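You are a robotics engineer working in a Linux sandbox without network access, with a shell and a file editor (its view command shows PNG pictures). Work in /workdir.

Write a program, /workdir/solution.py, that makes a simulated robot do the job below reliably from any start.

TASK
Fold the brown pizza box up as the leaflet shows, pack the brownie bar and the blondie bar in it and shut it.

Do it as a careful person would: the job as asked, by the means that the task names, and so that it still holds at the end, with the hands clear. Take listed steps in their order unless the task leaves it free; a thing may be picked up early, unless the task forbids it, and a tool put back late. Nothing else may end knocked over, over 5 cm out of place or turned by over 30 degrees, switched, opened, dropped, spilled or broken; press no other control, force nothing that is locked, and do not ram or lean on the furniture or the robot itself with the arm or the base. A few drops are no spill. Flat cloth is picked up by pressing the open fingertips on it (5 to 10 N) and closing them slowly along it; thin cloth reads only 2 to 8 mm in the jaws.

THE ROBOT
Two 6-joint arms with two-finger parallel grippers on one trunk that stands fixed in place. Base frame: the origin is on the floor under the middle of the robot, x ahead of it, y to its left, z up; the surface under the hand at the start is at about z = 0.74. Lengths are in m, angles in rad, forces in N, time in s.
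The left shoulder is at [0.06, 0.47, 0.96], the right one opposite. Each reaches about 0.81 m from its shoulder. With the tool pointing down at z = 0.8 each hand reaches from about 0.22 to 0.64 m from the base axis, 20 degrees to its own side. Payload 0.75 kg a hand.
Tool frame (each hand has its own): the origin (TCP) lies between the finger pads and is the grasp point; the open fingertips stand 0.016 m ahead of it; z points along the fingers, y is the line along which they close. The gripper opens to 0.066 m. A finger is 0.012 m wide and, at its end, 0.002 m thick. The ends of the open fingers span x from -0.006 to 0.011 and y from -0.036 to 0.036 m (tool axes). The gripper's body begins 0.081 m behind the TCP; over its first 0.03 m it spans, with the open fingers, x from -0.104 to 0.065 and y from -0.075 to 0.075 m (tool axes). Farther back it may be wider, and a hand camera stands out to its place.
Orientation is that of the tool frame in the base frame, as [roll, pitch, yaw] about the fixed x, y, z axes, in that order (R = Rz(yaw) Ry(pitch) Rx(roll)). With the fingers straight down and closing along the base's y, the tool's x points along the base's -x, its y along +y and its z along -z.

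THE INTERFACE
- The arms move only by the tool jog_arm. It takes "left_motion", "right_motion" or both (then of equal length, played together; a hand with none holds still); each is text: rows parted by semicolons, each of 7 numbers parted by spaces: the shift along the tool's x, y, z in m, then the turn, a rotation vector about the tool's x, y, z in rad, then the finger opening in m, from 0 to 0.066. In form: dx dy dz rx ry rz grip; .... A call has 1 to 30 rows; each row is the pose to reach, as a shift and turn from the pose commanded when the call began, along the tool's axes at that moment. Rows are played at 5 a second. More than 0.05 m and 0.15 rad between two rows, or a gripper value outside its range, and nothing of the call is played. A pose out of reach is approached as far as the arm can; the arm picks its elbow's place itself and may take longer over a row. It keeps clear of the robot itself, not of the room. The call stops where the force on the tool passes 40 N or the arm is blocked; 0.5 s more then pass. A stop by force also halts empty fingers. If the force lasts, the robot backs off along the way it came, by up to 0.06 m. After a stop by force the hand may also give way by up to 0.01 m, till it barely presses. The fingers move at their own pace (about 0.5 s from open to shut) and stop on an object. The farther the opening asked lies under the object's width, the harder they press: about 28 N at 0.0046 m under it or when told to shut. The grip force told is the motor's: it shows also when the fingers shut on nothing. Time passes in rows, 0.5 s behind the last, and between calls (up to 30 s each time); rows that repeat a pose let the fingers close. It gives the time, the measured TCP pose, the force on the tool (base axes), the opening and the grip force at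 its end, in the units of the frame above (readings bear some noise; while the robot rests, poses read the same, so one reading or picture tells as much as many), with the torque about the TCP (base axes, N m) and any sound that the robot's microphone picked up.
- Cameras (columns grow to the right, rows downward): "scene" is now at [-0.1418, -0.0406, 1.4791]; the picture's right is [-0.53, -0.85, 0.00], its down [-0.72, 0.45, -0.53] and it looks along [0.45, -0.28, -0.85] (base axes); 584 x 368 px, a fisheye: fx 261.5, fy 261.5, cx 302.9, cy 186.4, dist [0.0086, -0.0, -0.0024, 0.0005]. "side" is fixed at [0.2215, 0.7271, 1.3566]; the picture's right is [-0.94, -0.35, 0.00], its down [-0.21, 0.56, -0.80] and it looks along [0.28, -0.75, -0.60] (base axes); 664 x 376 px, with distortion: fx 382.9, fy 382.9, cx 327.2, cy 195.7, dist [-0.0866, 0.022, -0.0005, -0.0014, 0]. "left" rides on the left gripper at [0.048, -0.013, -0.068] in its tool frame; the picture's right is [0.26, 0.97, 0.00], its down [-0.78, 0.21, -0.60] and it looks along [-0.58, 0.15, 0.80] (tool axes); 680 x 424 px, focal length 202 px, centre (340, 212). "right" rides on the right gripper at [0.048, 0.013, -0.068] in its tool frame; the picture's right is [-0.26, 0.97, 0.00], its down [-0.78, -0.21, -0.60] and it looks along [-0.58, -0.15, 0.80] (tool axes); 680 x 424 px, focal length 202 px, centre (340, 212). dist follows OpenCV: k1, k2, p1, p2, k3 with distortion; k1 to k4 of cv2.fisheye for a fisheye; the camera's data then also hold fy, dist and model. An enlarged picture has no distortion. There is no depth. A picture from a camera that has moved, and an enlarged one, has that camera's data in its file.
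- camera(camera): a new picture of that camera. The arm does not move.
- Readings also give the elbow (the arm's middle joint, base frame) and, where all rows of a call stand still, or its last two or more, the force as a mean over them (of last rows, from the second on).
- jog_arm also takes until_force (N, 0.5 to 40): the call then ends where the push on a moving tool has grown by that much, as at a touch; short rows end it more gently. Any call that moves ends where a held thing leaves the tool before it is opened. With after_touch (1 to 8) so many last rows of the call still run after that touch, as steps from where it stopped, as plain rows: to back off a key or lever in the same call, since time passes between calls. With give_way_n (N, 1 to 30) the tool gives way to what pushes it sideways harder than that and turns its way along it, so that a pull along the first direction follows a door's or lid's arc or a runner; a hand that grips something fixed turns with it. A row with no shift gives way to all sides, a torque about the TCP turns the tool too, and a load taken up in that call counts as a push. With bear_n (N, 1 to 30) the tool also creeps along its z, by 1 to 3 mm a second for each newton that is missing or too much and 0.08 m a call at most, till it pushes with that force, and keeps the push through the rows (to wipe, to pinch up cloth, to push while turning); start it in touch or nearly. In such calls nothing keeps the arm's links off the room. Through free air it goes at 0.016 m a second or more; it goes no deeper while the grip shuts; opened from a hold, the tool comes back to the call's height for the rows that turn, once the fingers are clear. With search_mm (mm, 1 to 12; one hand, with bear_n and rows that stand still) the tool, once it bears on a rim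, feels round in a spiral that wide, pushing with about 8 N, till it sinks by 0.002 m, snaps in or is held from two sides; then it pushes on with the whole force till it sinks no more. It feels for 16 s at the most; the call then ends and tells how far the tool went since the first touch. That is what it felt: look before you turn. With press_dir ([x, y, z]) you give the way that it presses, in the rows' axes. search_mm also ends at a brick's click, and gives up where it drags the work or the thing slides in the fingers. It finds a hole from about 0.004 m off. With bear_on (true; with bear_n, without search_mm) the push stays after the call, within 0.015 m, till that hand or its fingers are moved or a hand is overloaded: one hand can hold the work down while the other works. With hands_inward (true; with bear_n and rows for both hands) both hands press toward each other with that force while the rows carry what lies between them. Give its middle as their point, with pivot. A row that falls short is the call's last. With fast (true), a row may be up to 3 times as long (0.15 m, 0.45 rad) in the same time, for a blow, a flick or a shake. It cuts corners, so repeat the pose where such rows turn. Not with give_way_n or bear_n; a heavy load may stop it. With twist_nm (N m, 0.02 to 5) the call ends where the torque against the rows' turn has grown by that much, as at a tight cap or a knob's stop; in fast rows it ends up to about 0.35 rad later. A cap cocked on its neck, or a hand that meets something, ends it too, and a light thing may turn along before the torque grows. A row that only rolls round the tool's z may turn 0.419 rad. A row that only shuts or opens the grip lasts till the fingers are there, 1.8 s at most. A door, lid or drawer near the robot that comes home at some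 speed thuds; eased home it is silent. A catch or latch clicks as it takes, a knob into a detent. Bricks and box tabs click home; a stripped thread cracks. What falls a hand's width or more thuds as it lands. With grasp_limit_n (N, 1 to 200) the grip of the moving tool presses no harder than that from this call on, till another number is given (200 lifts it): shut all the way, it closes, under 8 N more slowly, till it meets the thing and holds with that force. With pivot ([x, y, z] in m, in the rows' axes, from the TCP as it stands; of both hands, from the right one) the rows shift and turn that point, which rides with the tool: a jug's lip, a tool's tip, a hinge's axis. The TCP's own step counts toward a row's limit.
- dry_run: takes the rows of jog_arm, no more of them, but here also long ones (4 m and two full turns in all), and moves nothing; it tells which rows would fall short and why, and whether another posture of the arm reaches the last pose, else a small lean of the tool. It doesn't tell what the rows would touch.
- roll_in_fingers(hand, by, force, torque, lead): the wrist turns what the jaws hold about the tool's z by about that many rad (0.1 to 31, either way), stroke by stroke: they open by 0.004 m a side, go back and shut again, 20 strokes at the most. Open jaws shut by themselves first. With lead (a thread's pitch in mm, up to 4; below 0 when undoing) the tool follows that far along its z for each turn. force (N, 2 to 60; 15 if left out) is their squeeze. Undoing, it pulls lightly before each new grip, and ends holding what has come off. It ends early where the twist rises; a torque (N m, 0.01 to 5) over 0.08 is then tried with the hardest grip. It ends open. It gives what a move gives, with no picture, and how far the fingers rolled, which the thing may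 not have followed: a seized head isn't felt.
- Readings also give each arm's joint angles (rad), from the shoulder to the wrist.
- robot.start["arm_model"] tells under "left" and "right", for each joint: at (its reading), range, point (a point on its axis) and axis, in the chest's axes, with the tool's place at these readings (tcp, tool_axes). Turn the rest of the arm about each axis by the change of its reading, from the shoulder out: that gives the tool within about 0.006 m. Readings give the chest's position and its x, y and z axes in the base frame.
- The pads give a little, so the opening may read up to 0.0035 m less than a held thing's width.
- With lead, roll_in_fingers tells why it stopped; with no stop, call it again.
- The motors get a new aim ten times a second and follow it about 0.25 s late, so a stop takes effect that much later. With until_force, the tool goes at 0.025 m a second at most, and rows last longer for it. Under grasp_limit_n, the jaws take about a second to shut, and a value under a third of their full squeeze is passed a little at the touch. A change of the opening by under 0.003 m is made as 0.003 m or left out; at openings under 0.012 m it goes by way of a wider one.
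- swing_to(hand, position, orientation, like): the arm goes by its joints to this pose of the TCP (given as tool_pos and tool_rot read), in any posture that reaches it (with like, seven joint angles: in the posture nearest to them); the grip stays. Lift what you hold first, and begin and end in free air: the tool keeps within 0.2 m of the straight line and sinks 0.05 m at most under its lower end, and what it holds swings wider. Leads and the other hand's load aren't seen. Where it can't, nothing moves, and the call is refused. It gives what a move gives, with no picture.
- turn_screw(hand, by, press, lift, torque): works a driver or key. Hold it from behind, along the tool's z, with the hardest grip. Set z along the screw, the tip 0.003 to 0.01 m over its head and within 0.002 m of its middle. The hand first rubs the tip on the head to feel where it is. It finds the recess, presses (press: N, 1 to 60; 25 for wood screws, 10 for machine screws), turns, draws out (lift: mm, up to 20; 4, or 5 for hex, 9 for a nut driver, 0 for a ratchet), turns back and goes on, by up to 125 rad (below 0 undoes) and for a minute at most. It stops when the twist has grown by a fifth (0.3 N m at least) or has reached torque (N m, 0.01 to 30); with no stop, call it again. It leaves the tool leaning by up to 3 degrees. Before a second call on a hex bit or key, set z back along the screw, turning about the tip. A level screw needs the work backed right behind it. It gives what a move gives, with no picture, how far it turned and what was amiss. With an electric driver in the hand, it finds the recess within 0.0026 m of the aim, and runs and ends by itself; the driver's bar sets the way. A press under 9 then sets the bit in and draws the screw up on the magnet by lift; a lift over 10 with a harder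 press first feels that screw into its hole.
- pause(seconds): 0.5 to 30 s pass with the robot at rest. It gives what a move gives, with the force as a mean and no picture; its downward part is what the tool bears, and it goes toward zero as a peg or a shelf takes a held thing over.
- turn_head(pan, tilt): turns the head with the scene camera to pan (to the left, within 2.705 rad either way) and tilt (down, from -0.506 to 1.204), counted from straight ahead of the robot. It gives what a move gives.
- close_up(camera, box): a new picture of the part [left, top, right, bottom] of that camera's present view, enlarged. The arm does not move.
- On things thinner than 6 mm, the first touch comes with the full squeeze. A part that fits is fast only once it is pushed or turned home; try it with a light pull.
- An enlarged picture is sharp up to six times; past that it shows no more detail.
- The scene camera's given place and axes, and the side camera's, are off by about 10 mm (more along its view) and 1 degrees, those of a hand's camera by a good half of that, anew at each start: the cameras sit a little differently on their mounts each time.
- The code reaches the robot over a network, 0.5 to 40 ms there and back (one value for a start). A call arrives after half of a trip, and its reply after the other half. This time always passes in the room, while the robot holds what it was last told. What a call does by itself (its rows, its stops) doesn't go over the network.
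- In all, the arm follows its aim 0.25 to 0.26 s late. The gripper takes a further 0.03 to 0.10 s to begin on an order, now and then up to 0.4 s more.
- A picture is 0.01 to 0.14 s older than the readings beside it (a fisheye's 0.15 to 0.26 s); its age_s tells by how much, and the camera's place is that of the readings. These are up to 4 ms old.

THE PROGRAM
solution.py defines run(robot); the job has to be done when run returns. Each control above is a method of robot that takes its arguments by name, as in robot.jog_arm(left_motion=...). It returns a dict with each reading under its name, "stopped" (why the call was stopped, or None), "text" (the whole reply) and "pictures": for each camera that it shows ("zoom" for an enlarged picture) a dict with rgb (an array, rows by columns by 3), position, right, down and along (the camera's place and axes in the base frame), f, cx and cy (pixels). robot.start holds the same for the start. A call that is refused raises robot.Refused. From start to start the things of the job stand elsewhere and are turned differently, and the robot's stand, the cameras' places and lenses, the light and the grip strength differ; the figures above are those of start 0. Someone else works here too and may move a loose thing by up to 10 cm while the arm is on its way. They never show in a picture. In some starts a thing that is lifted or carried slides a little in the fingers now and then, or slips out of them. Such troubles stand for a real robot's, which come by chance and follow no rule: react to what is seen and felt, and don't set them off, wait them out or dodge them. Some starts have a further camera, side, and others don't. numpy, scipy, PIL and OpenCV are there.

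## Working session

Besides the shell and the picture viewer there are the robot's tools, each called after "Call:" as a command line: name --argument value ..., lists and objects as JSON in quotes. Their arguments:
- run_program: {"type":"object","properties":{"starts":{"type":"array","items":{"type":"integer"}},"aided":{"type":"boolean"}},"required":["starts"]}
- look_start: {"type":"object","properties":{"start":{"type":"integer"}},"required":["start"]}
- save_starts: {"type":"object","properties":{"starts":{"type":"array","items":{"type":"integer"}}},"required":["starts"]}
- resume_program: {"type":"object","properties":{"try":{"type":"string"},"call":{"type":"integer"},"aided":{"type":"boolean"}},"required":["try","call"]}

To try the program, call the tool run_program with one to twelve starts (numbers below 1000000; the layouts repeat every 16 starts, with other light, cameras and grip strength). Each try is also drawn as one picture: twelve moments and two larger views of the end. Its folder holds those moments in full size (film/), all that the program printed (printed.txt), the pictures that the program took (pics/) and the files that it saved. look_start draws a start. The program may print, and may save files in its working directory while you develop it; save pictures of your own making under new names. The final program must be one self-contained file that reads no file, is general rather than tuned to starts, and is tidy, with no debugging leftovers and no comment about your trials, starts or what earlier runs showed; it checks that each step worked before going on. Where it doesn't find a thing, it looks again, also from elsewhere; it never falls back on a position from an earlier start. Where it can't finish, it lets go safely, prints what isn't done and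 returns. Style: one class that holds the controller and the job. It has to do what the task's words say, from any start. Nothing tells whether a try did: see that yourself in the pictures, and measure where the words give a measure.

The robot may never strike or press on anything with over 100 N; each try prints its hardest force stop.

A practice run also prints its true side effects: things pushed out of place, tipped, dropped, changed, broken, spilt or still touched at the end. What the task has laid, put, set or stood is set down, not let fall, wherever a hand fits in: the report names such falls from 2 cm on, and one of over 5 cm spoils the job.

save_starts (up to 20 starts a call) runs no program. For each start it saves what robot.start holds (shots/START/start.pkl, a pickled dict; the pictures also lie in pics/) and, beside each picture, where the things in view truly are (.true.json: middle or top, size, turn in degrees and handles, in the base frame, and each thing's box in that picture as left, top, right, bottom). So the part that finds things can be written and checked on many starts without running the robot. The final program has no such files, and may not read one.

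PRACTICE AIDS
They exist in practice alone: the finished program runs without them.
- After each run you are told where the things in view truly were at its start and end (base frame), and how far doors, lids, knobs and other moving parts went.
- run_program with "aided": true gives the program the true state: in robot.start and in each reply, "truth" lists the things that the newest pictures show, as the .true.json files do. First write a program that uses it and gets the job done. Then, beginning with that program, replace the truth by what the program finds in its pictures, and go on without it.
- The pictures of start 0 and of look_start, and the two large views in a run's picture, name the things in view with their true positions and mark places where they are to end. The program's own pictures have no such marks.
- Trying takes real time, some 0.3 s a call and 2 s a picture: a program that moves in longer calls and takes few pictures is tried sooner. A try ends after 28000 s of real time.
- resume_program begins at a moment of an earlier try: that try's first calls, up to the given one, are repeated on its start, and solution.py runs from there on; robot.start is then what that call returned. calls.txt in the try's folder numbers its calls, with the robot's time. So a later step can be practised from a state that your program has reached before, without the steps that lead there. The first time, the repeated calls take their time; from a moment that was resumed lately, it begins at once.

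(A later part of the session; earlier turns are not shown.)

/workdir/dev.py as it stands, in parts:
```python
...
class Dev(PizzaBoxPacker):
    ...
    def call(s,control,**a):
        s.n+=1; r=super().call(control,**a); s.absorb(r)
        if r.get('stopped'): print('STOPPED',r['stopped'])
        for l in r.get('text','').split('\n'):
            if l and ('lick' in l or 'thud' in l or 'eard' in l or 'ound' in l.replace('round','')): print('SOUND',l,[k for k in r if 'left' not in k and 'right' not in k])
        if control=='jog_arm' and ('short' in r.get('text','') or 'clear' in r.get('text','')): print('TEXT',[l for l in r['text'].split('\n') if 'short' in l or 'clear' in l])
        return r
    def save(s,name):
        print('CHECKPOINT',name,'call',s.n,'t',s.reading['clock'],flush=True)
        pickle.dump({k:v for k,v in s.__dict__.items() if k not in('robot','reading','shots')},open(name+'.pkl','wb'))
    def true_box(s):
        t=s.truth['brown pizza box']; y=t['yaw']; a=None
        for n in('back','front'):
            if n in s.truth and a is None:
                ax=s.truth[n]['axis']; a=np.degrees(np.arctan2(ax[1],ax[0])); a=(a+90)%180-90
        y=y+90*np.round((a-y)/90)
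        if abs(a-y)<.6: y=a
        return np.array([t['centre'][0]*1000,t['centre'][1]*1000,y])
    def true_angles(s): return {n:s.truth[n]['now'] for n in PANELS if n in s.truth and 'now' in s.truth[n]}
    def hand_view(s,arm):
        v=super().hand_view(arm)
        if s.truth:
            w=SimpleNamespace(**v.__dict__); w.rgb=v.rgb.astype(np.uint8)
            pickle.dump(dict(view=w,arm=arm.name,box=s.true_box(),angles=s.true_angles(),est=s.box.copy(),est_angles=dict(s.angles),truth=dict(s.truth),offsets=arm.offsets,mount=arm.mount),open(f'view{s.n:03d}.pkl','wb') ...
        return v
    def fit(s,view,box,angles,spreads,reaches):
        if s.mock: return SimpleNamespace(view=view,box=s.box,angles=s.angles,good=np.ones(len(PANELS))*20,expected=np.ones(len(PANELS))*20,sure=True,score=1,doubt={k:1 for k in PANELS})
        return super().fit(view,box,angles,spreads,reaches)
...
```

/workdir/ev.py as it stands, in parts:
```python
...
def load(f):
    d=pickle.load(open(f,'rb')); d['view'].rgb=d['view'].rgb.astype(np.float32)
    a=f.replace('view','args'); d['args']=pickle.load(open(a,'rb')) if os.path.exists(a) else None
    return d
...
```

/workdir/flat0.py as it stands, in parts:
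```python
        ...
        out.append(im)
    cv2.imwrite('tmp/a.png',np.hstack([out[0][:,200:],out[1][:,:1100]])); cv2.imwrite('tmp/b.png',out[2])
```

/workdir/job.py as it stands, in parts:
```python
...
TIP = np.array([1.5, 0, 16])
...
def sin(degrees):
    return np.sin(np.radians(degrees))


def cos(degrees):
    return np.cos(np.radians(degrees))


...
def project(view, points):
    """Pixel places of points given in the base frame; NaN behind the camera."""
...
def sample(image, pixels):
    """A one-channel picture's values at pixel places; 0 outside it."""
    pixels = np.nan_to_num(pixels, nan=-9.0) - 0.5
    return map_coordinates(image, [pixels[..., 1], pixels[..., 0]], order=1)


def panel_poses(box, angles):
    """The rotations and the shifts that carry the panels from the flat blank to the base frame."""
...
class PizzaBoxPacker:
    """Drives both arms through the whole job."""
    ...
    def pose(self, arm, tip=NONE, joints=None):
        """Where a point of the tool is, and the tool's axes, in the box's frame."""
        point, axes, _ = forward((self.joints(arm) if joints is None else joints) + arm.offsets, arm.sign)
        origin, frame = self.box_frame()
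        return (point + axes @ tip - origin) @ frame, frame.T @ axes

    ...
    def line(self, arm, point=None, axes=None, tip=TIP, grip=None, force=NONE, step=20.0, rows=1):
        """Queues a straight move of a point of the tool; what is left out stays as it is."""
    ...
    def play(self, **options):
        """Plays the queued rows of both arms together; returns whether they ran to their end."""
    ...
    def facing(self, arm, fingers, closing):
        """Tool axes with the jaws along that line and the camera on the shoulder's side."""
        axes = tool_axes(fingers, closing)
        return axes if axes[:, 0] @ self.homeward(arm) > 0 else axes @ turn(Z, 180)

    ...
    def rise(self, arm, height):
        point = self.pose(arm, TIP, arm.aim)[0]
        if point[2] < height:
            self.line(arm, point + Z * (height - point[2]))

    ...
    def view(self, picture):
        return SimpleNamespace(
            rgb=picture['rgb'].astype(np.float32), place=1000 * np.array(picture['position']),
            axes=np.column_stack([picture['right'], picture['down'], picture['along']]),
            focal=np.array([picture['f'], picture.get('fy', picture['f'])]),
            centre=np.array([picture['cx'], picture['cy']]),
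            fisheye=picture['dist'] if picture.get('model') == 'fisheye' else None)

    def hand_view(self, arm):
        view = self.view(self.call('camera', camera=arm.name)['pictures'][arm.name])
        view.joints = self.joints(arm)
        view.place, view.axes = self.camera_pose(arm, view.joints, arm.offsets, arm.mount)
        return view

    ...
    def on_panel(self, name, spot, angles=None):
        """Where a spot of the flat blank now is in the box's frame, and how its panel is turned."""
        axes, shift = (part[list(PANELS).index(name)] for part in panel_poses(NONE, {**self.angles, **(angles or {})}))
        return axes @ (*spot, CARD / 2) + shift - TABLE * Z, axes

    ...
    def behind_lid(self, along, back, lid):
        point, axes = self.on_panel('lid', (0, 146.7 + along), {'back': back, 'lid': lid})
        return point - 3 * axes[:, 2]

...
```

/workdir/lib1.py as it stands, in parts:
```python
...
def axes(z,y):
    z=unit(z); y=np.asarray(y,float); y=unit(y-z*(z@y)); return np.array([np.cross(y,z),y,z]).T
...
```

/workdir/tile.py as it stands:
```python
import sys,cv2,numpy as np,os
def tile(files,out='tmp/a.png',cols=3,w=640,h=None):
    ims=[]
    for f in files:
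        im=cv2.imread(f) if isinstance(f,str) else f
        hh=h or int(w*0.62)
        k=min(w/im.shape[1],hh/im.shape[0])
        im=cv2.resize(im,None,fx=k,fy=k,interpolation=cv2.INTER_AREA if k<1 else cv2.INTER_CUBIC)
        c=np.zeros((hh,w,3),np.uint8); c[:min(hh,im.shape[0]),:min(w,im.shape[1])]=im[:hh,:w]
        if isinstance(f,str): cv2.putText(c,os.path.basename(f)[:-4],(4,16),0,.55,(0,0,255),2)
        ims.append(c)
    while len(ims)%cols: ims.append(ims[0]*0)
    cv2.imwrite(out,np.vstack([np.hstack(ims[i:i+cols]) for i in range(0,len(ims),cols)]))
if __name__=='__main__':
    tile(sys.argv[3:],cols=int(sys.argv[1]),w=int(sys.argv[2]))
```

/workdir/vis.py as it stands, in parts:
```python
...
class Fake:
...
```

Call:
resume_program --try "043_start4" --call 268 --aided true

```text
start 4: the program ran to its end; ended at 702 s after 22 calls; force stops 0; side effects: none; picture: runs/045_start4/film.png
truly, at the start (base frame, m): brown pizza box middle [0.343, -0.025, 0.741], turned -17.0 degrees; brownie bar middle [0.293, -0.313, 0.75], turned 20.0 degrees; brown pizza box inside top [0.343, -0.024, 0.742], turned -17.0 degrees; blondie bar middle [0.483, -0.318, 0.75], turned -19.0 degrees; brown pizza box left side middle [0.231, 0.009, 0.741], turned to 0.0 degrees (shut 90.0, open 0.0); brown pizza box front wall middle [0.308, -0.14, 0.741], turned to -0.0 degrees (shut 90.0, open 0.0); brown pizza box left front ear middle [0.196, -0.107, 0.741], turned to -0.0 degrees (shut 90.0, open 0.0); brown pizza box wall top middle [0.3, -0.168, 0.741], turned to -0.0 degrees (shut 90.0, open 0.0); brown pizza box back wall middle [0.378, 0.091, 0.741], turned to -0.0 degrees (shut 90.0, open 0.0); brown pizza box left back ear middle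 [0.266, 0.124, 0.741], turned to 0.0 degrees (shut 90.0, open 0.0); brown pizza box inner wall middle [0.291, -0.194, 0.741], turned to -0.0 degrees (shut 90.0, open 0.0); brown pizza box right side middle [0.455, -0.059, 0.741], turned to 0.0 degrees (shut 90.0, open 0.0); brown pizza box right front ear middle [0.419, -0.175, 0.741], turned to -0.0 degrees (shut 90.0, open 0.0); brown pizza box right back ear middle [0.489, 0.056, 0.741], turned to 0.0 degrees (shut 90.0, open 0.0); brown pizza box lid middle [0.412, 0.203, 0.741], turned to 0.0 degrees (shut 90.0, open 0.0); brown pizza box left lid wing middle [0.309, 0.238, 0.741], turned to 0.0 degrees (shut 90.0, open 0.0)
truly, at the end (base frame, m): brown pizza box middle [0.376, -0.047, 0.741], turned 0.0 degrees; brownie bar middle [0.379, -0.001, 0.752], turned 0.0 degrees; brown pizza box inside top [0.376, -0.046, 0.742], turned 0.0 degrees; blondie bar middle [0.38, -0.082, 0.752], turned 0.0 degrees; brown pizza box lid flap middle [0.376, -0.131, 0.809], turned to 92.2 degrees (shut 90.0, open 0.0); brown pizza box wall top middle [0.376, -0.139, 0.793], turned to 96.9 degrees (shut 90.0, open 0.0); brown pizza box back wall middle [0.377, 0.049, 0.767], turned to 86.9 degrees (shut 90.0, open 0.0); brown pizza box front wall middle [0.376, -0.142, 0.767], turned to 89.5 degrees (shut 90.0, open 0.0); brown pizza box inner wall middle [0.376, -0.137, 0.767], turned to 83.5 degrees (shut 90.0, open 0.0); brown pizza box right front ear middle [0.437, -0.139, 0.767], turned to 89.6 degrees (shut 90.0, open 0.0); brown pizza box right back ear middle [0.44, 0.045, 0.767], turned to 89.5 degrees (shut 90.0, open 0.0); brown pizza box left back ear middle [0.313, 0.046, 0.767], turned to 89.5 degrees (shut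 90.0, open 0.0); brown pizza box lid middle [0.376, -0.038, 0.812], turned to 81.1 degrees (shut 90.0, open 0.0); brown pizza box right lid wing middle [0.463, -0.047, 0.792], turned to 90.9 degrees (shut 90.0, open 0.0); brown pizza box left lid wing middle [0.289, -0.046, 0.792], turned to 90.8 degrees (shut 90.0, open 0.0); brown pizza box right side middle [0.467, -0.047, 0.767], turned to 89.8 degrees (shut 90.0, open 0.0)
truly, parts that move: brown pizza box left side turns from 90 (shut) to 0 (open) degrees: 0 at the start, 0 to 90.1 on the way, 90.1 at the end; brown pizza box front wall turns from 90 (shut) to 0 (open) degrees: -0 at the start, -0 to 90.1 on the way, 89.5 at the end; brown pizza box left front ear turns from 90 (shut) to 0 (open) degrees: -0 at the start, -0 to 89.6 on the way, 89.6 at the end; brown pizza box wall top turns from 90 (shut) to 0 (open) degrees: -0 at the start, -0 to 97 on the way, 96.9 at the end; brown pizza box back wall turns from 90 (shut) to 0 (open) degrees: -0 at the start, -0 to 90.5 on the way, 86.9 at the end; brown pizza box left back ear turns from 90 (shut) to 0 (open) degrees: 0 at the start, 0 to 90 on the way, 89.5 at the end; brown pizza box inner wall turns from 90 (shut) to 0 (open) degrees: -0 at the start, -0 to 90.5 on the way, 83.5 at the end; brown pizza box right side turns from 90 (shut) to 0 (open) degrees: 0 at the start, 0 to 89.8 on the way, 89.8 at the end
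over tip [ -5.1 -64.3 152. ] [90.5, 65.9, 63.9] [-5.8  3.5  0.2] g 0.0536 0.1 L [ 1.7 30.9 89.2]
landed tip [3.  0.9 2. ] [90.4, 67.6, 66.4] [-5.8  3.5  0.2] g 0.0536 0.4 L [ 0.7 29.7 89.2]
off tip [  3.  -67.5 107.6] [90.4, 67.5, 66.5] [-5.8  3.5  0.2] g 0.0536 0.0 L [ -0.3 113.7  39.7]
backed tip [  3.5 -68.  107.6] [90.5, 66.9, 71.6] [-5.8  0.5  0.2] g 0.0536 0.4 L [ 0.2 96.8 38.3]
CHECKPOINT backed call 273 t 660.3
(68, 85) tip [3.3 2.5 3.2] [90.5, 66.5, 92.6] [-5.8  0.5  0.2] g 0.048 0.5 L [ 0.6 96.6 38.4]
(69, 100) tip [3.2 2.1 3.5] [90.5, 67.8, 106.5] [-5.8  0.5  0.2] g 0.0425 0.5 L [ 0.9 96.2 38.3]
(70, 115) tip [3.3 0.8 3.3] [90.5, 69.0, 119.4] [-5.8  0.5  0.2] g 0.036 0.8 L [ 1.1 96.2 38.3]
(75, 116) tip [3.3 0.8 1.4] [90.5, 74.8, 120.4] [-5.8  0.5  0.2] g 0.036 0.2 L [ 1.2 96.2 38.3]
(80, 115) tip [3.8 0.3 1.5] [90.5, 79.9, 117.4] [-5.8  0.5  0.2] g 0.036 0.4 L [ 1.3 96.1 38.3]
opened tip [  3.6 -64.1  73.6] [88.1, 81.4, 99.2] [-5.8 -1.5  0.2] g 0.0632 0.1 L [-0.4 94.6 38.4]
CHECKPOINT tucked call 280 t 668.9
68 tip [  3.7 -66.   73.7] [87.0, 82.5, 97.5] [-5.8 -1.5  0.2] g 0.062 0.1 L [-0.7 94.1 38.4]
60 tip [  4.6 -64.1  73. ] [87.5, 82.0, 101.6] [-5.8 -2.5  0.2] g 0.0614 0.1 L [-0.7 94.  38.4]
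53 tip [  4.5 -61.8  72.9] [90.2, 79.3, 106.9] [-4.8 -2.5  0.2] g 0.0608 0.1 L [-0.6 93.9 38.4]
held tip [  4.9 -62.2  72.5] [90.2, 79.3, 106.9] [-4.8 -2.5  0.2] g 0.0601 0.1 L [-0.3 93.8 38.3]
left off tip [  5.6 -62.3  71.6] [87.0, 81.7, 103.7] [-4.8 -2.5  0.2] g 0.0601 0.1 L [  0.5 130.4  52.1]
up tip [  5.1 -74.5  70.7] [87.1, 83.5, 102.2] [-5.8 -7.5  0.2] g 0.0635 0.1 L [  0.1 130.7  52.5]
4 s tip [  5.  -75.6  70.8] [87.1, 83.6, 102.1] [-5.8 -8.5  0.2] g 0.0635 0.0 L [ -0.1 130.8  52.7]
away tip [   4.  -137.6  113.5] [86.9, 81.1, 92.2] [ -9.8 -41.5   0.8] g 0.0654 0.0 L [ -0.1 130.9  52.8]
15 s tip [   2.9 -138.8  114.2] [86.9, 81.1, 92.2] [ -9.8 -41.5   0.8] g 0.0654 0.1 L [  0.1 131.8  54.2]
```

```bash
cd /workdir
cat > solution.py <<'EOF'
import sys; sys.path.insert(0,'/workdir')
from dev import *
def run(robot):
    J=s=Dev(robot,'045_start4/backed')
    stop, arm = s.left, s.right
    def jaws(lid, flap, above=0):
        upper, lower = (point - axes[:, 2] for point, axes in (s.on_panel(name, (0, v), {'lid': lid, 'flap': flap}) for name, v in (('lid', 294), ('flap', 357))))
        return dict(point=(upper + lower) / 2 + above * Z, axes=s.facing(arm, np.cross(upper - lower, U), upper - lower), grip=np.linalg.norm(upper - lower))
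    def spread(lid, tilt, grip):
        way = cos(tilt) * V + sin(tilt) * Z
        return dict(point=s.behind_lid(148, 90, lid) - 2 * Z - way * grip / 2, axes=s.facing(arm, np.cross(way, U), way), grip=grip)
    def show(tag, goal=None):
        A=s.true_angles() if s.truth and not s.mock else {}
        if A: print(tag,'tip',s.pose(arm,TIP)[0]-(0 if goal is None else goal),[A[k] for k in ('back','lid','flap','top','inner')],s.true_box()-s.box,'g',s.reading['right_grip_width'],s.reading['right_grip_force'],'L',s.pose(stop,TIP)[0])
    for st in ((68,85),(69,100),(71,110),(75,112),(81,109)):
        s.line(arm, **jaws(*st), force=1.5 * V, rows=3)
    s.play(); show(st, jaws(*st)['point'])
    for st in ((82,20,42),(82,8,66),(86,8,66),(90,8,66)):
        s.line(arm, **spread(*st), rows=3); s.play(); show(st, spread(*st)['point'])
    s.line(arm, force=-8*Z); s.play(); show('pressed')
    s.call('pause', seconds=4); show('held')
    s.line(stop, rows=4); s.line(stop, np.array([0, 130.0, 50]), step=6); s.play(); show('left off')
    s.line(arm, **spread(84,8,66), rows=4); s.play(); show('up')
    s.call('pause', seconds=4); show('4 s')
    s.rise(arm, 140); s.play(); show('away')
    s.call('pause', seconds=30); show('30 s'); s.hand_view(arm)
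    s.save('shut')
EOF
python3 mock.py 4
```

```text
WARN box right flap 10 4
WARN box right flap 1 5
WARN box right flap 1 6
WARN box right flap 11 9
time 52 calls 13
```

Call:
resume_program --try "045_start4" --call 273 --aided true

```text
start 4: the program ran to its end; ended at 714 s after 13 calls; force stops 0; side effects: none; picture: runs/046_start4/film.png
truly, at the start (base frame, m): brown pizza box middle [0.343, -0.025, 0.741], turned -17.0 degrees; brownie bar middle [0.293, -0.313, 0.75], turned 20.0 degrees; brown pizza box inside top [0.343, -0.024, 0.742], turned -17.0 degrees; blondie bar middle [0.483, -0.318, 0.75], turned -19.0 degrees; brown pizza box left side middle [0.231, 0.009, 0.741], turned to 0.0 degrees (shut 90.0, open 0.0); brown pizza box front wall middle [0.308, -0.14, 0.741], turned to -0.0 degrees (shut 90.0, open 0.0); brown pizza box left front ear middle [0.196, -0.107, 0.741], turned to -0.0 degrees (shut 90.0, open 0.0); brown pizza box wall top middle [0.3, -0.168, 0.741], turned to -0.0 degrees (shut 90.0, open 0.0); brown pizza box back wall middle [0.378, 0.091, 0.741], turned to -0.0 degrees (shut 90.0, open 0.0); brown pizza box left back ear middle [0.266, 0.124, 0.741], turned to 0.0 degrees (shut 90.0, open 0.0); brown pizza box inner wall middle [0.291, -0.194, 0.741], turned to -0.0 degrees (shut 90.0, open 0.0); brown pizza box right side middle [0.455, -0.059, 0.741], turned to 0.0 degrees (shut 90.0, open 0.0); brown pizza box right front ear middle [0.419, -0.175, 0.741], turned to -0.0 degrees (shut 90.0, open 0.0); brown pizza box right back ear middle [0.489, 0.056, 0.741], turned to 0.0 degrees (shut 90.0, open 0.0); brown pizza box lid middle [0.412, 0.203, 0.741], turned to 0.0 degrees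 (shut 90.0, open 0.0); brown pizza box left lid wing middle [0.309, 0.238, 0.741], turned to 0.0 degrees (shut 90.0, open 0.0)
truly, at the end (base frame, m): brown pizza box middle [0.38, -0.007, 0.741], turned -1.0 degrees; brownie bar middle [0.384, 0.036, 0.752], turned -1.0 degrees; brown pizza box inside top [0.38, -0.006, 0.742], turned -1.0 degrees; blondie bar middle [0.383, -0.038, 0.752], turned -2.0 degrees; brown pizza box back wall middle [0.382, 0.089, 0.767], turned to 87.8 degrees (shut 90.0, open 0.0); brown pizza box right back ear middle [0.445, 0.084, 0.767], turned to 89.5 degrees (shut 90.0, open 0.0); brown pizza box left back ear middle [0.319, 0.087, 0.767], turned to 89.5 degrees (shut 90.0, open 0.0); brown pizza box wall top middle [0.378, -0.1, 0.793], turned to 88.7 degrees (shut 90.0, open 0.0); brown pizza box inner wall middle [0.378, -0.097, 0.768], turned to 90.5 degrees (shut 90.0, open 0.0); brown pizza box front wall middle [0.378, -0.102, 0.767], turned to 89.5 degrees (shut 90.0, open 0.0); brown pizza box lid flap middle [0.378, -0.093, 0.765], turned to 85.8 degrees (shut 90.0, open 0.0); brown pizza box lid middle [0.38, -0.002, 0.79], turned to 94.1 degrees (shut 90.0, open 0.0); brown pizza box right front ear middle [0.44, -0.101, 0.767], turned to 89.6 degrees (shut 90.0, open 0.0); brown pizza box right lid wing middle [0.467, -0.007, 0.769], turned to 91.0 degrees (shut 90.0, open 0.0); brown pizza box left lid wing middle [0.293, -0.003, 0.769], turned to 90.9 degrees (shut 90.0, open 0.0); brown pizza box right side middle [0.471, -0.009, 0.767], turned to 89.6 degrees (shut 90.0, open 0.0)
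truly, parts that move: brown pizza box left side turns from 90 (shut) to 0 (open) degrees: 0 at the start, 0 to 90.1 on the way, 90.1 at the end; brown pizza box front wall turns from 90 (shut) to 0 (open) degrees: -0 at the start, -0 to 89.5 on the way, 89.5 at the end; brown pizza box left front ear turns from 90 (shut) to 0 (open) degrees: -0 at the start, -0 to 89.6 on the way, 89.6 at the end; brown pizza box wall top turns from 90 (shut) to 0 (open) degrees: -0 at the start, -0 to 88.8 on the way, 88.7 at the end; brown pizza box back wall turns from 90 (shut) to 0 (open) degrees: -0 at the start, -0 to 90.5 on the way, 87.8 at the end; brown pizza box left back ear turns from 90 (shut) to 0 (open) degrees: 0 at the start, 0 to 90 on the way, 89.5 at the end; brown pizza box inner wall turns from 90 (shut) to 0 (open) degrees: -0 at the start, -0 to 90.5 on the way, 90.5 at the end; brown pizza box right side turns from 90 (shut) to 0 (open) degrees: 0 at the start, 0 to 89.7 on the way, 89.6 at the end
(81, 109) tip [ 3.8 -0.1  1.1] [90.5, 81.2, 110.7, 88.7, 90.5] [-4.8  0.5  0.2] g 0.0387 0.0 L [ 0.7 96.5 38.4]
(82, 20, 42) tip [3.5 0.7 1.9] [90.4, 80.9, 95.9, 88.7, 90.5] [-5.8  0.5  0.2] g 0.0418 0.4 L [ 0.7 96.1 38.4]
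(82, 8, 66) tip [2.7 0.3 0.8] [90.5, 81.1, 95.8, 88.7, 90.5] [-5.8 -0.5  0.2] g 0.066 0.1 L [-0.3 95.3 38.3]
(86, 8, 66) tip [1.9 1.4 0.9] [90.5, 85.3, 93.9, 88.7, 90.5] [-5.8 -0.5  0.2] g 0.066 0.0 L [-0.2 95.1 38.3]
(90, 8, 66) tip [2.  1.7 0.6] [90.5, 89.5, 90.8, 88.7, 90.5] [-5.8 -1.5  0.2] g 0.066 0.0 L [-0.1 95.  38.3]
pressed tip [ -0.1 -86.2  45. ] [90.5, 91.5, 88.9, 88.7, 90.5] [-5.8 -1.5  0.2] g 0.066 0.1 L [-0.1 94.9 38.3]
held tip [ -0.1 -86.4  44.9] [90.5, 91.5, 88.9, 88.7, 90.5] [-5.8 -1.5  0.2] g 0.066 0.1 L [ 0.5 94.7 38.5]
left off tip [ -0.1 -86.3  44.9] [90.4, 91.5, 88.8, 88.7, 90.5] [-5.8 -1.5  0.2] g 0.066 0.1 L [  0.1 130.2  52.3]
up tip [  2.5 -85.   66.9] [87.8, 94.1, 85.8, 88.7, 90.5] [-5.8 -1.5  0.2] g 0.066 0.1 L [ -0.2 130.4  52.4]
4 s tip [  3.3 -84.4  68.5] [87.8, 94.1, 85.8, 88.7, 90.5] [-5.8 -1.5  0.2] g 0.066 0.1 L [ -0.3 130.7  52.8]
away tip [  2.4 -84.9 141.8] [87.8, 94.1, 85.8, 88.7, 90.5] [-5.8 -1.5  0.2] g 0.066 0.0 L [ -0.2 130.8  53.1]
30 s tip [  3.4 -82.9 148.9] [87.8, 94.1, 85.8, 88.7, 90.5] [-5.8 -1.5  0.2] g 0.066 0.0 L [  0.2 131.7  55.3]
CHECKPOINT shut call 286 t 714.3
```

View /workdir/runs/046_start4/film.png

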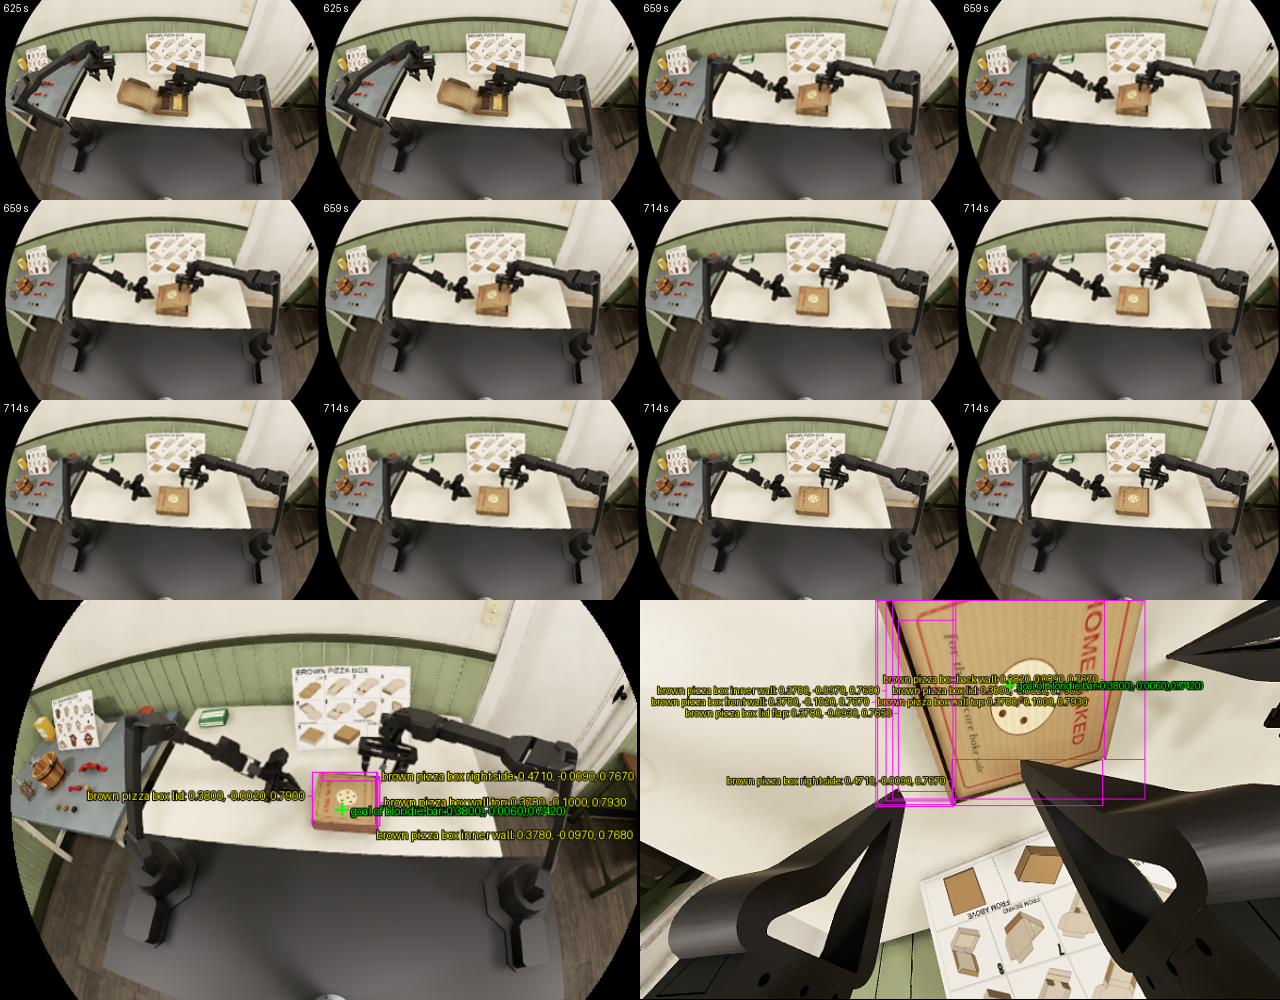

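```bash
cd /workdir
cat vis.py show.py ev.py; ls runs/046_start4 runs/046_start4/film
```

```text
from dev import *
from tile import tile
import glob
class Fake:
    def __init__(s,n=8): s.start=pickle.load(open(f'/workdir/shots/{n}/start.pkl','rb'))
def draw(J,view,box,angles,reach=2,k=2):
    im=cv2.resize(view.rgb.astype(np.uint8)[:,:,::-1],None,fx=k,fy=k,interpolation=cv2.INTER_CUBIC)
    e=J.match_edges(view,box,angles,reach); A,S=panel_poses(box,angles)
    P=project(view,np.einsum('nij,nj->ni',A[e.panel],e.place)+S[e.panel])
    for p,q,sc in zip(P,e.seen,e.scale):
        if np.isfinite(p).all(): cv2.circle(im,tuple(int(x) for x in p*k),2,(255,0,0) if np.linalg.norm(p-q)*sc<1.2 else (0,0,255),-1)
    return im
"""python3 show.py RUN n n n ... : overlay of fits on dumped views (camera fit from truth)"""
from vis import *
run=glob.glob(f'/workdir/runs/{sys.argv[1]}*')[0]; ims=[]
J=PizzaBoxPacker(Fake(0))
for n in sys.argv[2:]:
    d=pickle.load(open(f'{run}/view{int(n):03d}.pkl','rb')); v=d['view']; v.rgb=v.rgb.astype(np.float32)
    J.box=d['box']; J.angles.update(d['angles'])
    f=J.fit(v,J.box,J.angles,{'box':(0,0,0),'camera':(15,3)},(30,20,12,6,3,2)); print(n,f.good.sum(),f.expected.sum(),f.view.place-v.place)
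    im=draw(J,f.view,f.box,f.angles); cv2.putText(im,n,(10,40),0,1.2,(0,0,255),2); ims.append(im)
tile(ims,cols=min(2,len(ims)),w=900,h=560)
"""python3 ev.py RUN [n..] : rerun interpret on dumped views; draws the listed ones"""
from vis import *
def load(f):
    d=pickle.load(open(f,'rb')); d['view'].rgb=d['view'].rgb.astype(np.float32)
    a=f.replace('view','args'); d['args']=pickle.load(open(a,'rb')) if os.path.exists(a) else None
    return d
if __name__=='__main__':
  run=glob.glob(f'/workdir/runs/{sys.argv[1]}*')[0]; ims=[]; J=PizzaBoxPacker(Fake(0))
  R=eval(os.environ.get('R','None'))
  for f in sorted(glob.glob(run+'/view*.pkl')):
    n=int(f[-7:-4])
    if sys.argv[2:] and str(n) not in sys.argv[2:]: continue
    d=load(f)
    if not(R or d['args']): continue
    J.box=d['est']; J.angles=dict(d['est_angles']); t=time.time()
    rg,sl=(R,5) if R else d['args']
    fit=J.interpret(d['view'],rg or {},sl); A=d['angles']
    print(n,d['arm'],f'{fit.good.sum()}/{fit.expected.sum()}',fit.sure,d['box']-fit.box,' '.join(f'{SHORT(k)}:{fit.angles[k]:.0f}±{fit.doubt.get(k,0):.1f}/{A[k]:.0f}' for k in A if abs(fit.angles[k]-A[k])>2.5 or k in (rg or {})),'%.1fs'%(time.time()-t))
    if sys.argv[2:]: im=draw(J,fit.view,fit.box,fit.angles); cv2.putText(im,str(n),(10,40),0,1.2,(0,0,255),2); ims.append(im)
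  if ims: tile(ims,cols=min(2,len(ims)),w=900,h=560)
runs/046_start4:
calls.txt
film
film.png
pics
printed.txt
shut.pkl
solution.py
view286.pkl

runs/046_start4/film:
00_625s.png
01_625s.png
02_659s.png
03_659s.png
04_659s.png
05_659s.png
06_714s.png
07_714s.png
08_714s.png
09_714s.png
10_714s.png
11_714s.png
```

```bash
cd /workdir && cat > t13.py <<'EOF'
import json,glob,numpy as np
for n in range(16):
    T={}
    for f in glob.glob(f'shots/{n}/pics/*.true.json'):
        for t in json.load(open(f))['things']: T[t['name']]=t
    b=T['brown pizza box']; ax=T['brown pizza box back wall']['axis'] if 'brown pizza box back wall' in T else [1,0]
    a=(np.degrees(np.arctan2(ax[1],ax[0]))+90)%180-90
    o=[f"{n:2d} box {b['centre'][0]*1000:.0f},{b['centre'][1]*1000:.0f},{a:.0f}"]
    for k in T:
        if 'pizza' not in k: o.append(f"{k[:7]} {T[k]['centre'][0]*1000:.0f},{T[k]['centre'][1]*1000:.0f},{T[k].get('yaw')}")
    print(' | '.join(o), 'side' if glob.glob(f'shots/{n}/pics/*side.png') else '')
EOF
python3 t13.py; cat runs/019_start4/solution.py; cat runs/030_start4/solution.py runs/031_start4/solution.py | head -70
```

```text
 0 box 379,-23,23 | brownie 297,-291,17.0 | blondie 534,-290,3.0 side
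 1 box 434,38,12 | brownie 328,-312,1.0 | blondie 521,-363,18.0 side
 2 box 359,-51,2 | brownie 309,-322,11.0 | blondie 451,-327,1.0 side
 3 box 314,155,40 | brownie 482,-91,43.0 | blondie 623,-92,31.0 side
 4 box 343,-25,-17 | brownie 293,-313,20.0 | blondie 483,-318,-19.0 side
 5 box 396,-21,-16 | brownie 284,-301,9.0 | blondie 453,-312,29.0 side
 6 box 323,17,-20 | brownie 306,-319,12.0 | blondie 463,-345,21.0 side
 7 box 388,51,33 | brownie 291,-314,18.0 | blondie 513,-290,16.0 side
 8 box 431,24,6 | brownie 350,-322,3.0 | blondie 568,-339,27.0 side
 9 box 344,151,26 | brownie 497,-100,44.0 | blondie 635,196,5.0 side
10 box 317,-10,7 | brownie 310,-298,15.0 | blondie 525,-291,-6.0 side
11 box 370,22,-6 | brownie 351,-347,-5.0 | blondie 547,-322,31.0 side
12 box 380,7,20 | brownie 341,-297,18.0 | blondie 564,-325,-41.0 side
13 box 400,31,-12 | brownie 351,-344,-17.0 | blondie 551,-327,-21.0 side
14 box 310,174,39 | brownie 471,-60,56.0 | blondie 600,160,66.0 | leaflet 569,463,-43.0 side
15 box 461,14,12 | brownie 366,-290,5.0 | blondie 652,-264,9.0 side
import sys; sys.path.insert(0,'/workdir')
from dev import *
def run(robot):
    J=Dev(robot)
    J.survey(); J.note('survey')
    sights,fingers=J.sight_blank()
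    if not J.mock:
        r=J.calibrate(sights,fingers); J.note('calibrated')
        for a in J.arms: print(np.degrees(a.offsets),a.mount[:3],np.degrees(a.mount[3:]))
        print(r.cost); pickle.dump((sights,),open('sights.pkl','wb'))
        origin,frame=J.box_frame()
        for a in J.arms:
            for q,p,A in sights[a.name]:
                P,B=J.camera_pose(a,q,a.offsets,a.mount)
                print(a.name,(P+100*B[:,2]-origin)@frame-p-100*A[:,2],np.degrees(spin_of(B.T@frame@A)))
    J.save('cal')
    J.drag(np.array([np.clip(J.box[0],400,420),0,0.])); J.note('dragged')
    J.park(J.left); J.play()
    J.save('dragged')
import sys; sys.path.insert(0,'/workdir')
from dev import *
def run(robot):
    J=Dev(robot,'029_start4/pinched'); self=J
    def show(tag,arm):
        A=J.true_angles(); print(tag,J.pose(arm,TIP)[0],'g %.1f'%(1000*J.reading[arm.name+'_grip_width']),' '.join(f'{SHORT(k)}={A[k]:.1f}' for k in ('front','top','inner','far side','far front ear') if k in A),flush=True)
    arm=self.right
    L=self.left
    print('left aim-joints',(L.aim-J.joints(L))*1000,'sent-joints',(L.sent-J.joints(L))*1000,J.reading['left_force'])
    self.let_go(L)
    self.play(); print('left aim-joints',(L.aim-J.joints(L))*1000,J.reading.get('text'))
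    L.aim=J.joints(L); L.sent=L.aim-JOINT_SAG
    axes=self.facing(L,-Z-0.4*V+0.35*U,U)
    self.travel(L,np.array([-65,-88,75.]),axes,grip=0)
    self.play(); print('left aim-joints',(L.aim-J.joints(L))*1000,J.reading.get('text','')[:200])
    self.settle(L,tries=2); show('above',L)
    self.line(L,np.array([-65,-88,57.]),step=5)
    self.play(); show('touch',L)
    for f in (6,12,18,24,30,36):
        self.line(L,force=-f*Z); self.line(L,rows=2); self.play(); show(f'press {f}',L)
    self.let_go(L,75); self.play(); show('off',L)
    self.line(arm, grip=30, rows=3)
    self.rise(arm, 90)
    self.play(); show('rest',arm)
import sys; sys.path.insert(0,'/workdir')
from dev import *
def run(robot):
    J=Dev(robot,'029_start4/pinched'); self=J
    def show(tag,arm):
        A=J.true_angles(); print(tag,J.pose(arm,TIP)[0],'g %.1f %.1f'%(1000*J.reading['right_grip_width'],J.reading['right_grip_force']),' '.join(f'{SHORT(k)}={A[k]:.1f}' for k in ('front','top','inner','far side','far front ear') if k in A),flush=True)
    arm=self.right
    L=self.left
    L.aim=J.joints(L); L.sent=L.aim-JOINT_SAG; L.force=NONE
    self.let_go(L)
    axes=self.facing(L,-Z-0.4*V+0.35*U,U)
    self.travel(L,np.array([-65,-88,75.]),axes,grip=0)
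    self.settle(L,tries=2); show('above',L)
    self.line(L,np.array([-65,-88,57.]),step=5)
    self.play(); show('touch',L)
    J.save('touch')
    self.line(arm,rows=4); self.play(grasp_limit_n=3); show('light',L)
    for f in (6,12,18,24,30,36):
        self.line(L,force=-f*Z); self.line(L,rows=2); self.play(); show(f'press {f}',L)
    self.line(arm, grip=9, rows=4); self.play(); show('g9',L)
    self.line(L,force=-10*Z); self.play(); show('10',L)
    self.line(arm, grip=OPEN, rows=3); self.play(); show('open',L)
    self.let_go(L,75); self.play(); show('off',L)
    self.rise(arm, 90)
    self.play(); show('rest',arm)
```

```bash
cd /workdir && cat > t14.py <<'EOF'
from vis import *
J=PizzaBoxPacker(Fake(0)); ims=[]
for n in range(16):
    st=pickle.load(open(f'shots/{n}/start.pkl','rb')); v=J.view(st['pictures']['scene'])
    xs=np.arange(900,100,-2.5); ys=np.arange(750,-650,-2.5)
    P=np.dstack([*np.meshgrid(xs,ys,indexing='ij'),np.full((len(xs),len(ys)),740.)]); px=project(v,P)
    im=np.dstack([sample(v.rgb[...,k],px) for k in (2,1,0)]).astype(np.uint8).copy()
    A,S=panel_poses(WORK,{})
    for k,(nme,(_,o)) in enumerate(PANELS.items()):
        q=np.c_[np.array(o),np.zeros(len(o))]@A[k].T+S[k]; cv2.polylines(im,[np.int32(np.c_[(750-q[:,1])/2.5,(900-q[:,0])/2.5])],True,(255,0,0),1)
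    cv2.putText(im,str(n),(5,30),0,1,(0,0,255),2); ims.append(im)
cv2.imwrite('tmp/a.png',np.vstack([np.hstack(ims[i:i+4]) for i in range(0,16,4)]))
EOF
python3 t14.py
```

```text
(no output)
```

View /workdir/tmp/a.png

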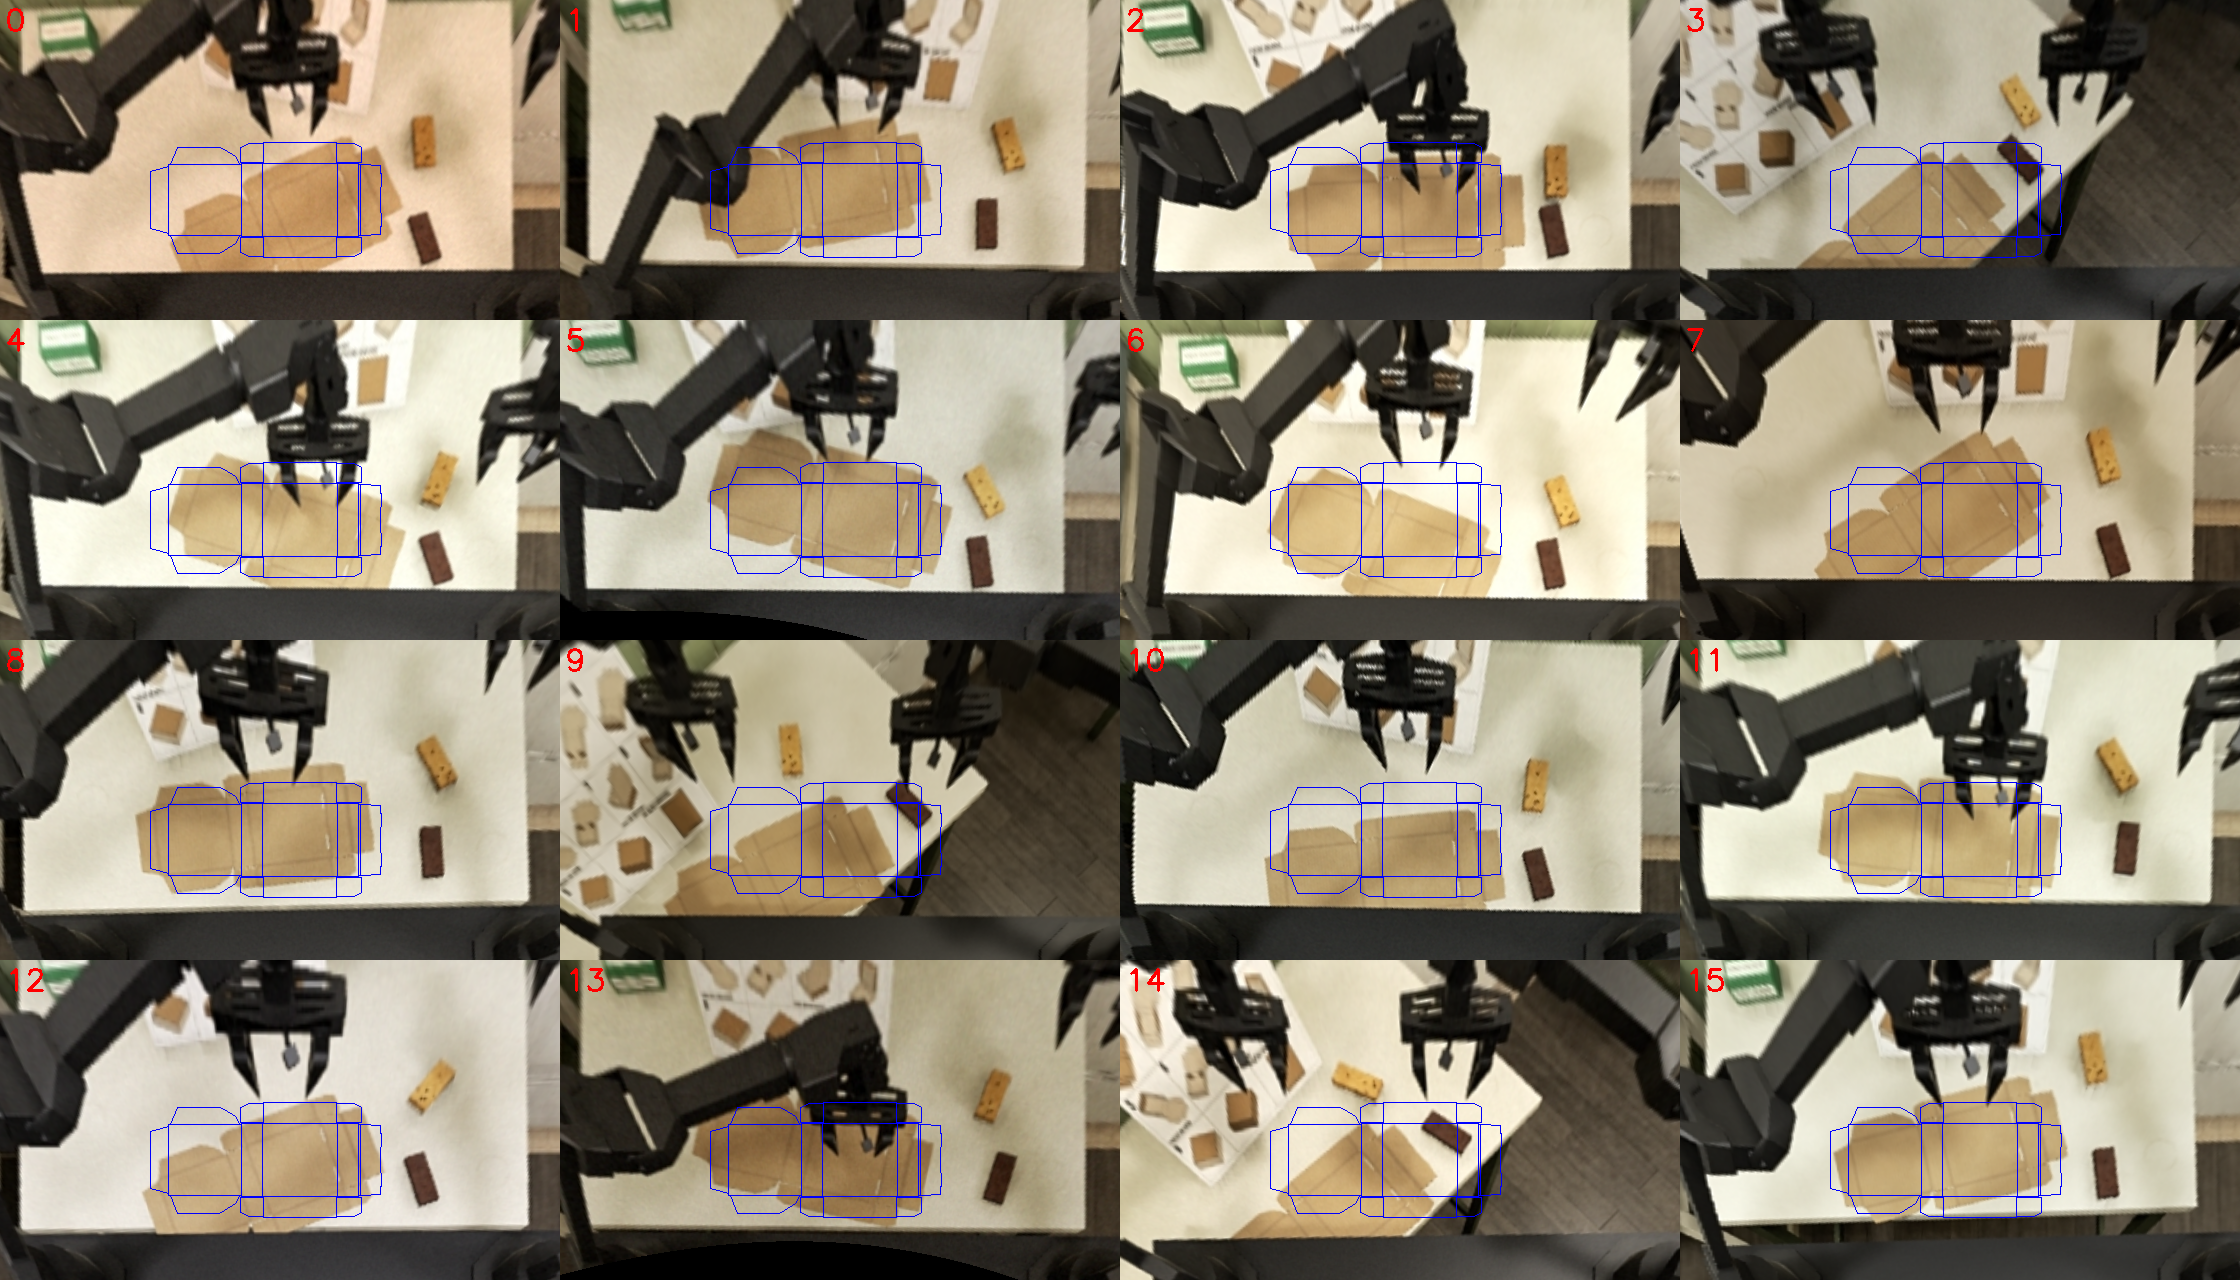

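```bash
cd /workdir && cat > t15.py <<'EOF'
from vis import *
import json
J=PizzaBoxPacker(Fake(0)); ims=[]
for n,box in ((3,(314,155,40)),(9,(344,151,26)),(14,(310,174,39))):
    st=pickle.load(open(f'shots/{n}/start.pkl','rb')); v=J.view(st['pictures']['scene'])
    T={t['name']:t for f in glob.glob(f'shots/{n}/pics/*.true.json') for t in json.load(open(f))['things']}
    ax=T['brown pizza box back wall']['axis']; a=(np.degrees(np.arctan2(ax[1],ax[0]))+90)%180-90
    box=np.array([*np.array(T['brown pizza box']['centre'][:2])*1000,a])
    f=J.fit(v,box,{k:0. for k in PANELS},{'box':(0,0,0),'camera':(10,1)},(10,6,3,2)); print(n,box,f.good.sum(),f.expected.sum(),f.view.place-v.place); v=f.view
    xs=np.arange(800,150,-1.25); ys=np.arange(650,-450,-1.25)
    P=np.dstack([*np.meshgrid(xs,ys,indexing='ij'),np.full((len(xs),len(ys)),740.)]); px=project(v,P)
    im=np.dstack([sample(v.rgb[...,k],px) for k in (2,1,0)]).astype(np.uint8).copy()
    # table edge
    pts=[]
    for x in range(300,520,20):
        i=int((800-x)/1.25); row=im[i,:,2].astype(float); j0=int((650-(330-x))/1.25)
        j=j0+np.argmax(row[j0:]<0.55*np.median(im[...,2][im[...,2]>150])); pts.append((x,650-j*1.25))
    pts=np.array(pts); print(np.polyfit(*pts.T,1).round(3).tolist(),(pts[:,0]+pts[:,1]))
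    for W,c in (((395,10,6),(255,0,0)),(box,(0,160,0))):
      A,S=panel_poses(np.array(W,float),{})
      for k,(nme,(_,o)) in enumerate(PANELS.items()):
        q=np.c_[np.array(o),np.zeros(len(o))]@A[k].T+S[k]; cv2.polylines(im,[np.int32(np.c_[(650-q[:,1])/1.25,(800-q[:,0])/1.25])],True,c,1)
    for x in range(200,800,100):
        for y in range(-400,650,100): cv2.circle(im,(int((650-y)/1.25),int((800-x)/1.25)),2,(0,0,255),-1)
    cv2.putText(im,str(n),(5,30),0,1,(0,0,255),2); ims.append(im)
cv2.imwrite('tmp/a.png',np.vstack([np.hstack(ims[:2]),np.hstack([ims[2],ims[2]*0])]))
EOF
python3 t15.py
```

```text
3 [314.  155.   39.7] 244 346 [-8.4  1.9  4.3]
[-0.815, 187.045] [246.2 247.5 246.2 246.2 245.  243.8 243.8 330.  330.  246.2 245. ]
9 [344.  151.   25.5] 313 540 [-4.1  3.4  8.2]
[-0.745, 162.614] [251.2 250.  248.8 248.8 247.5 251.2 251.2 251.2 330.  330.  248.8]
14 [310.  174.   39.3] 247 365 [0.8 1.6 6.2]
[-1.019, 254.205] [250.  248.8 245.  245.  246.2 247.5 247.5 247.5 246.2 245.  242.5]
```

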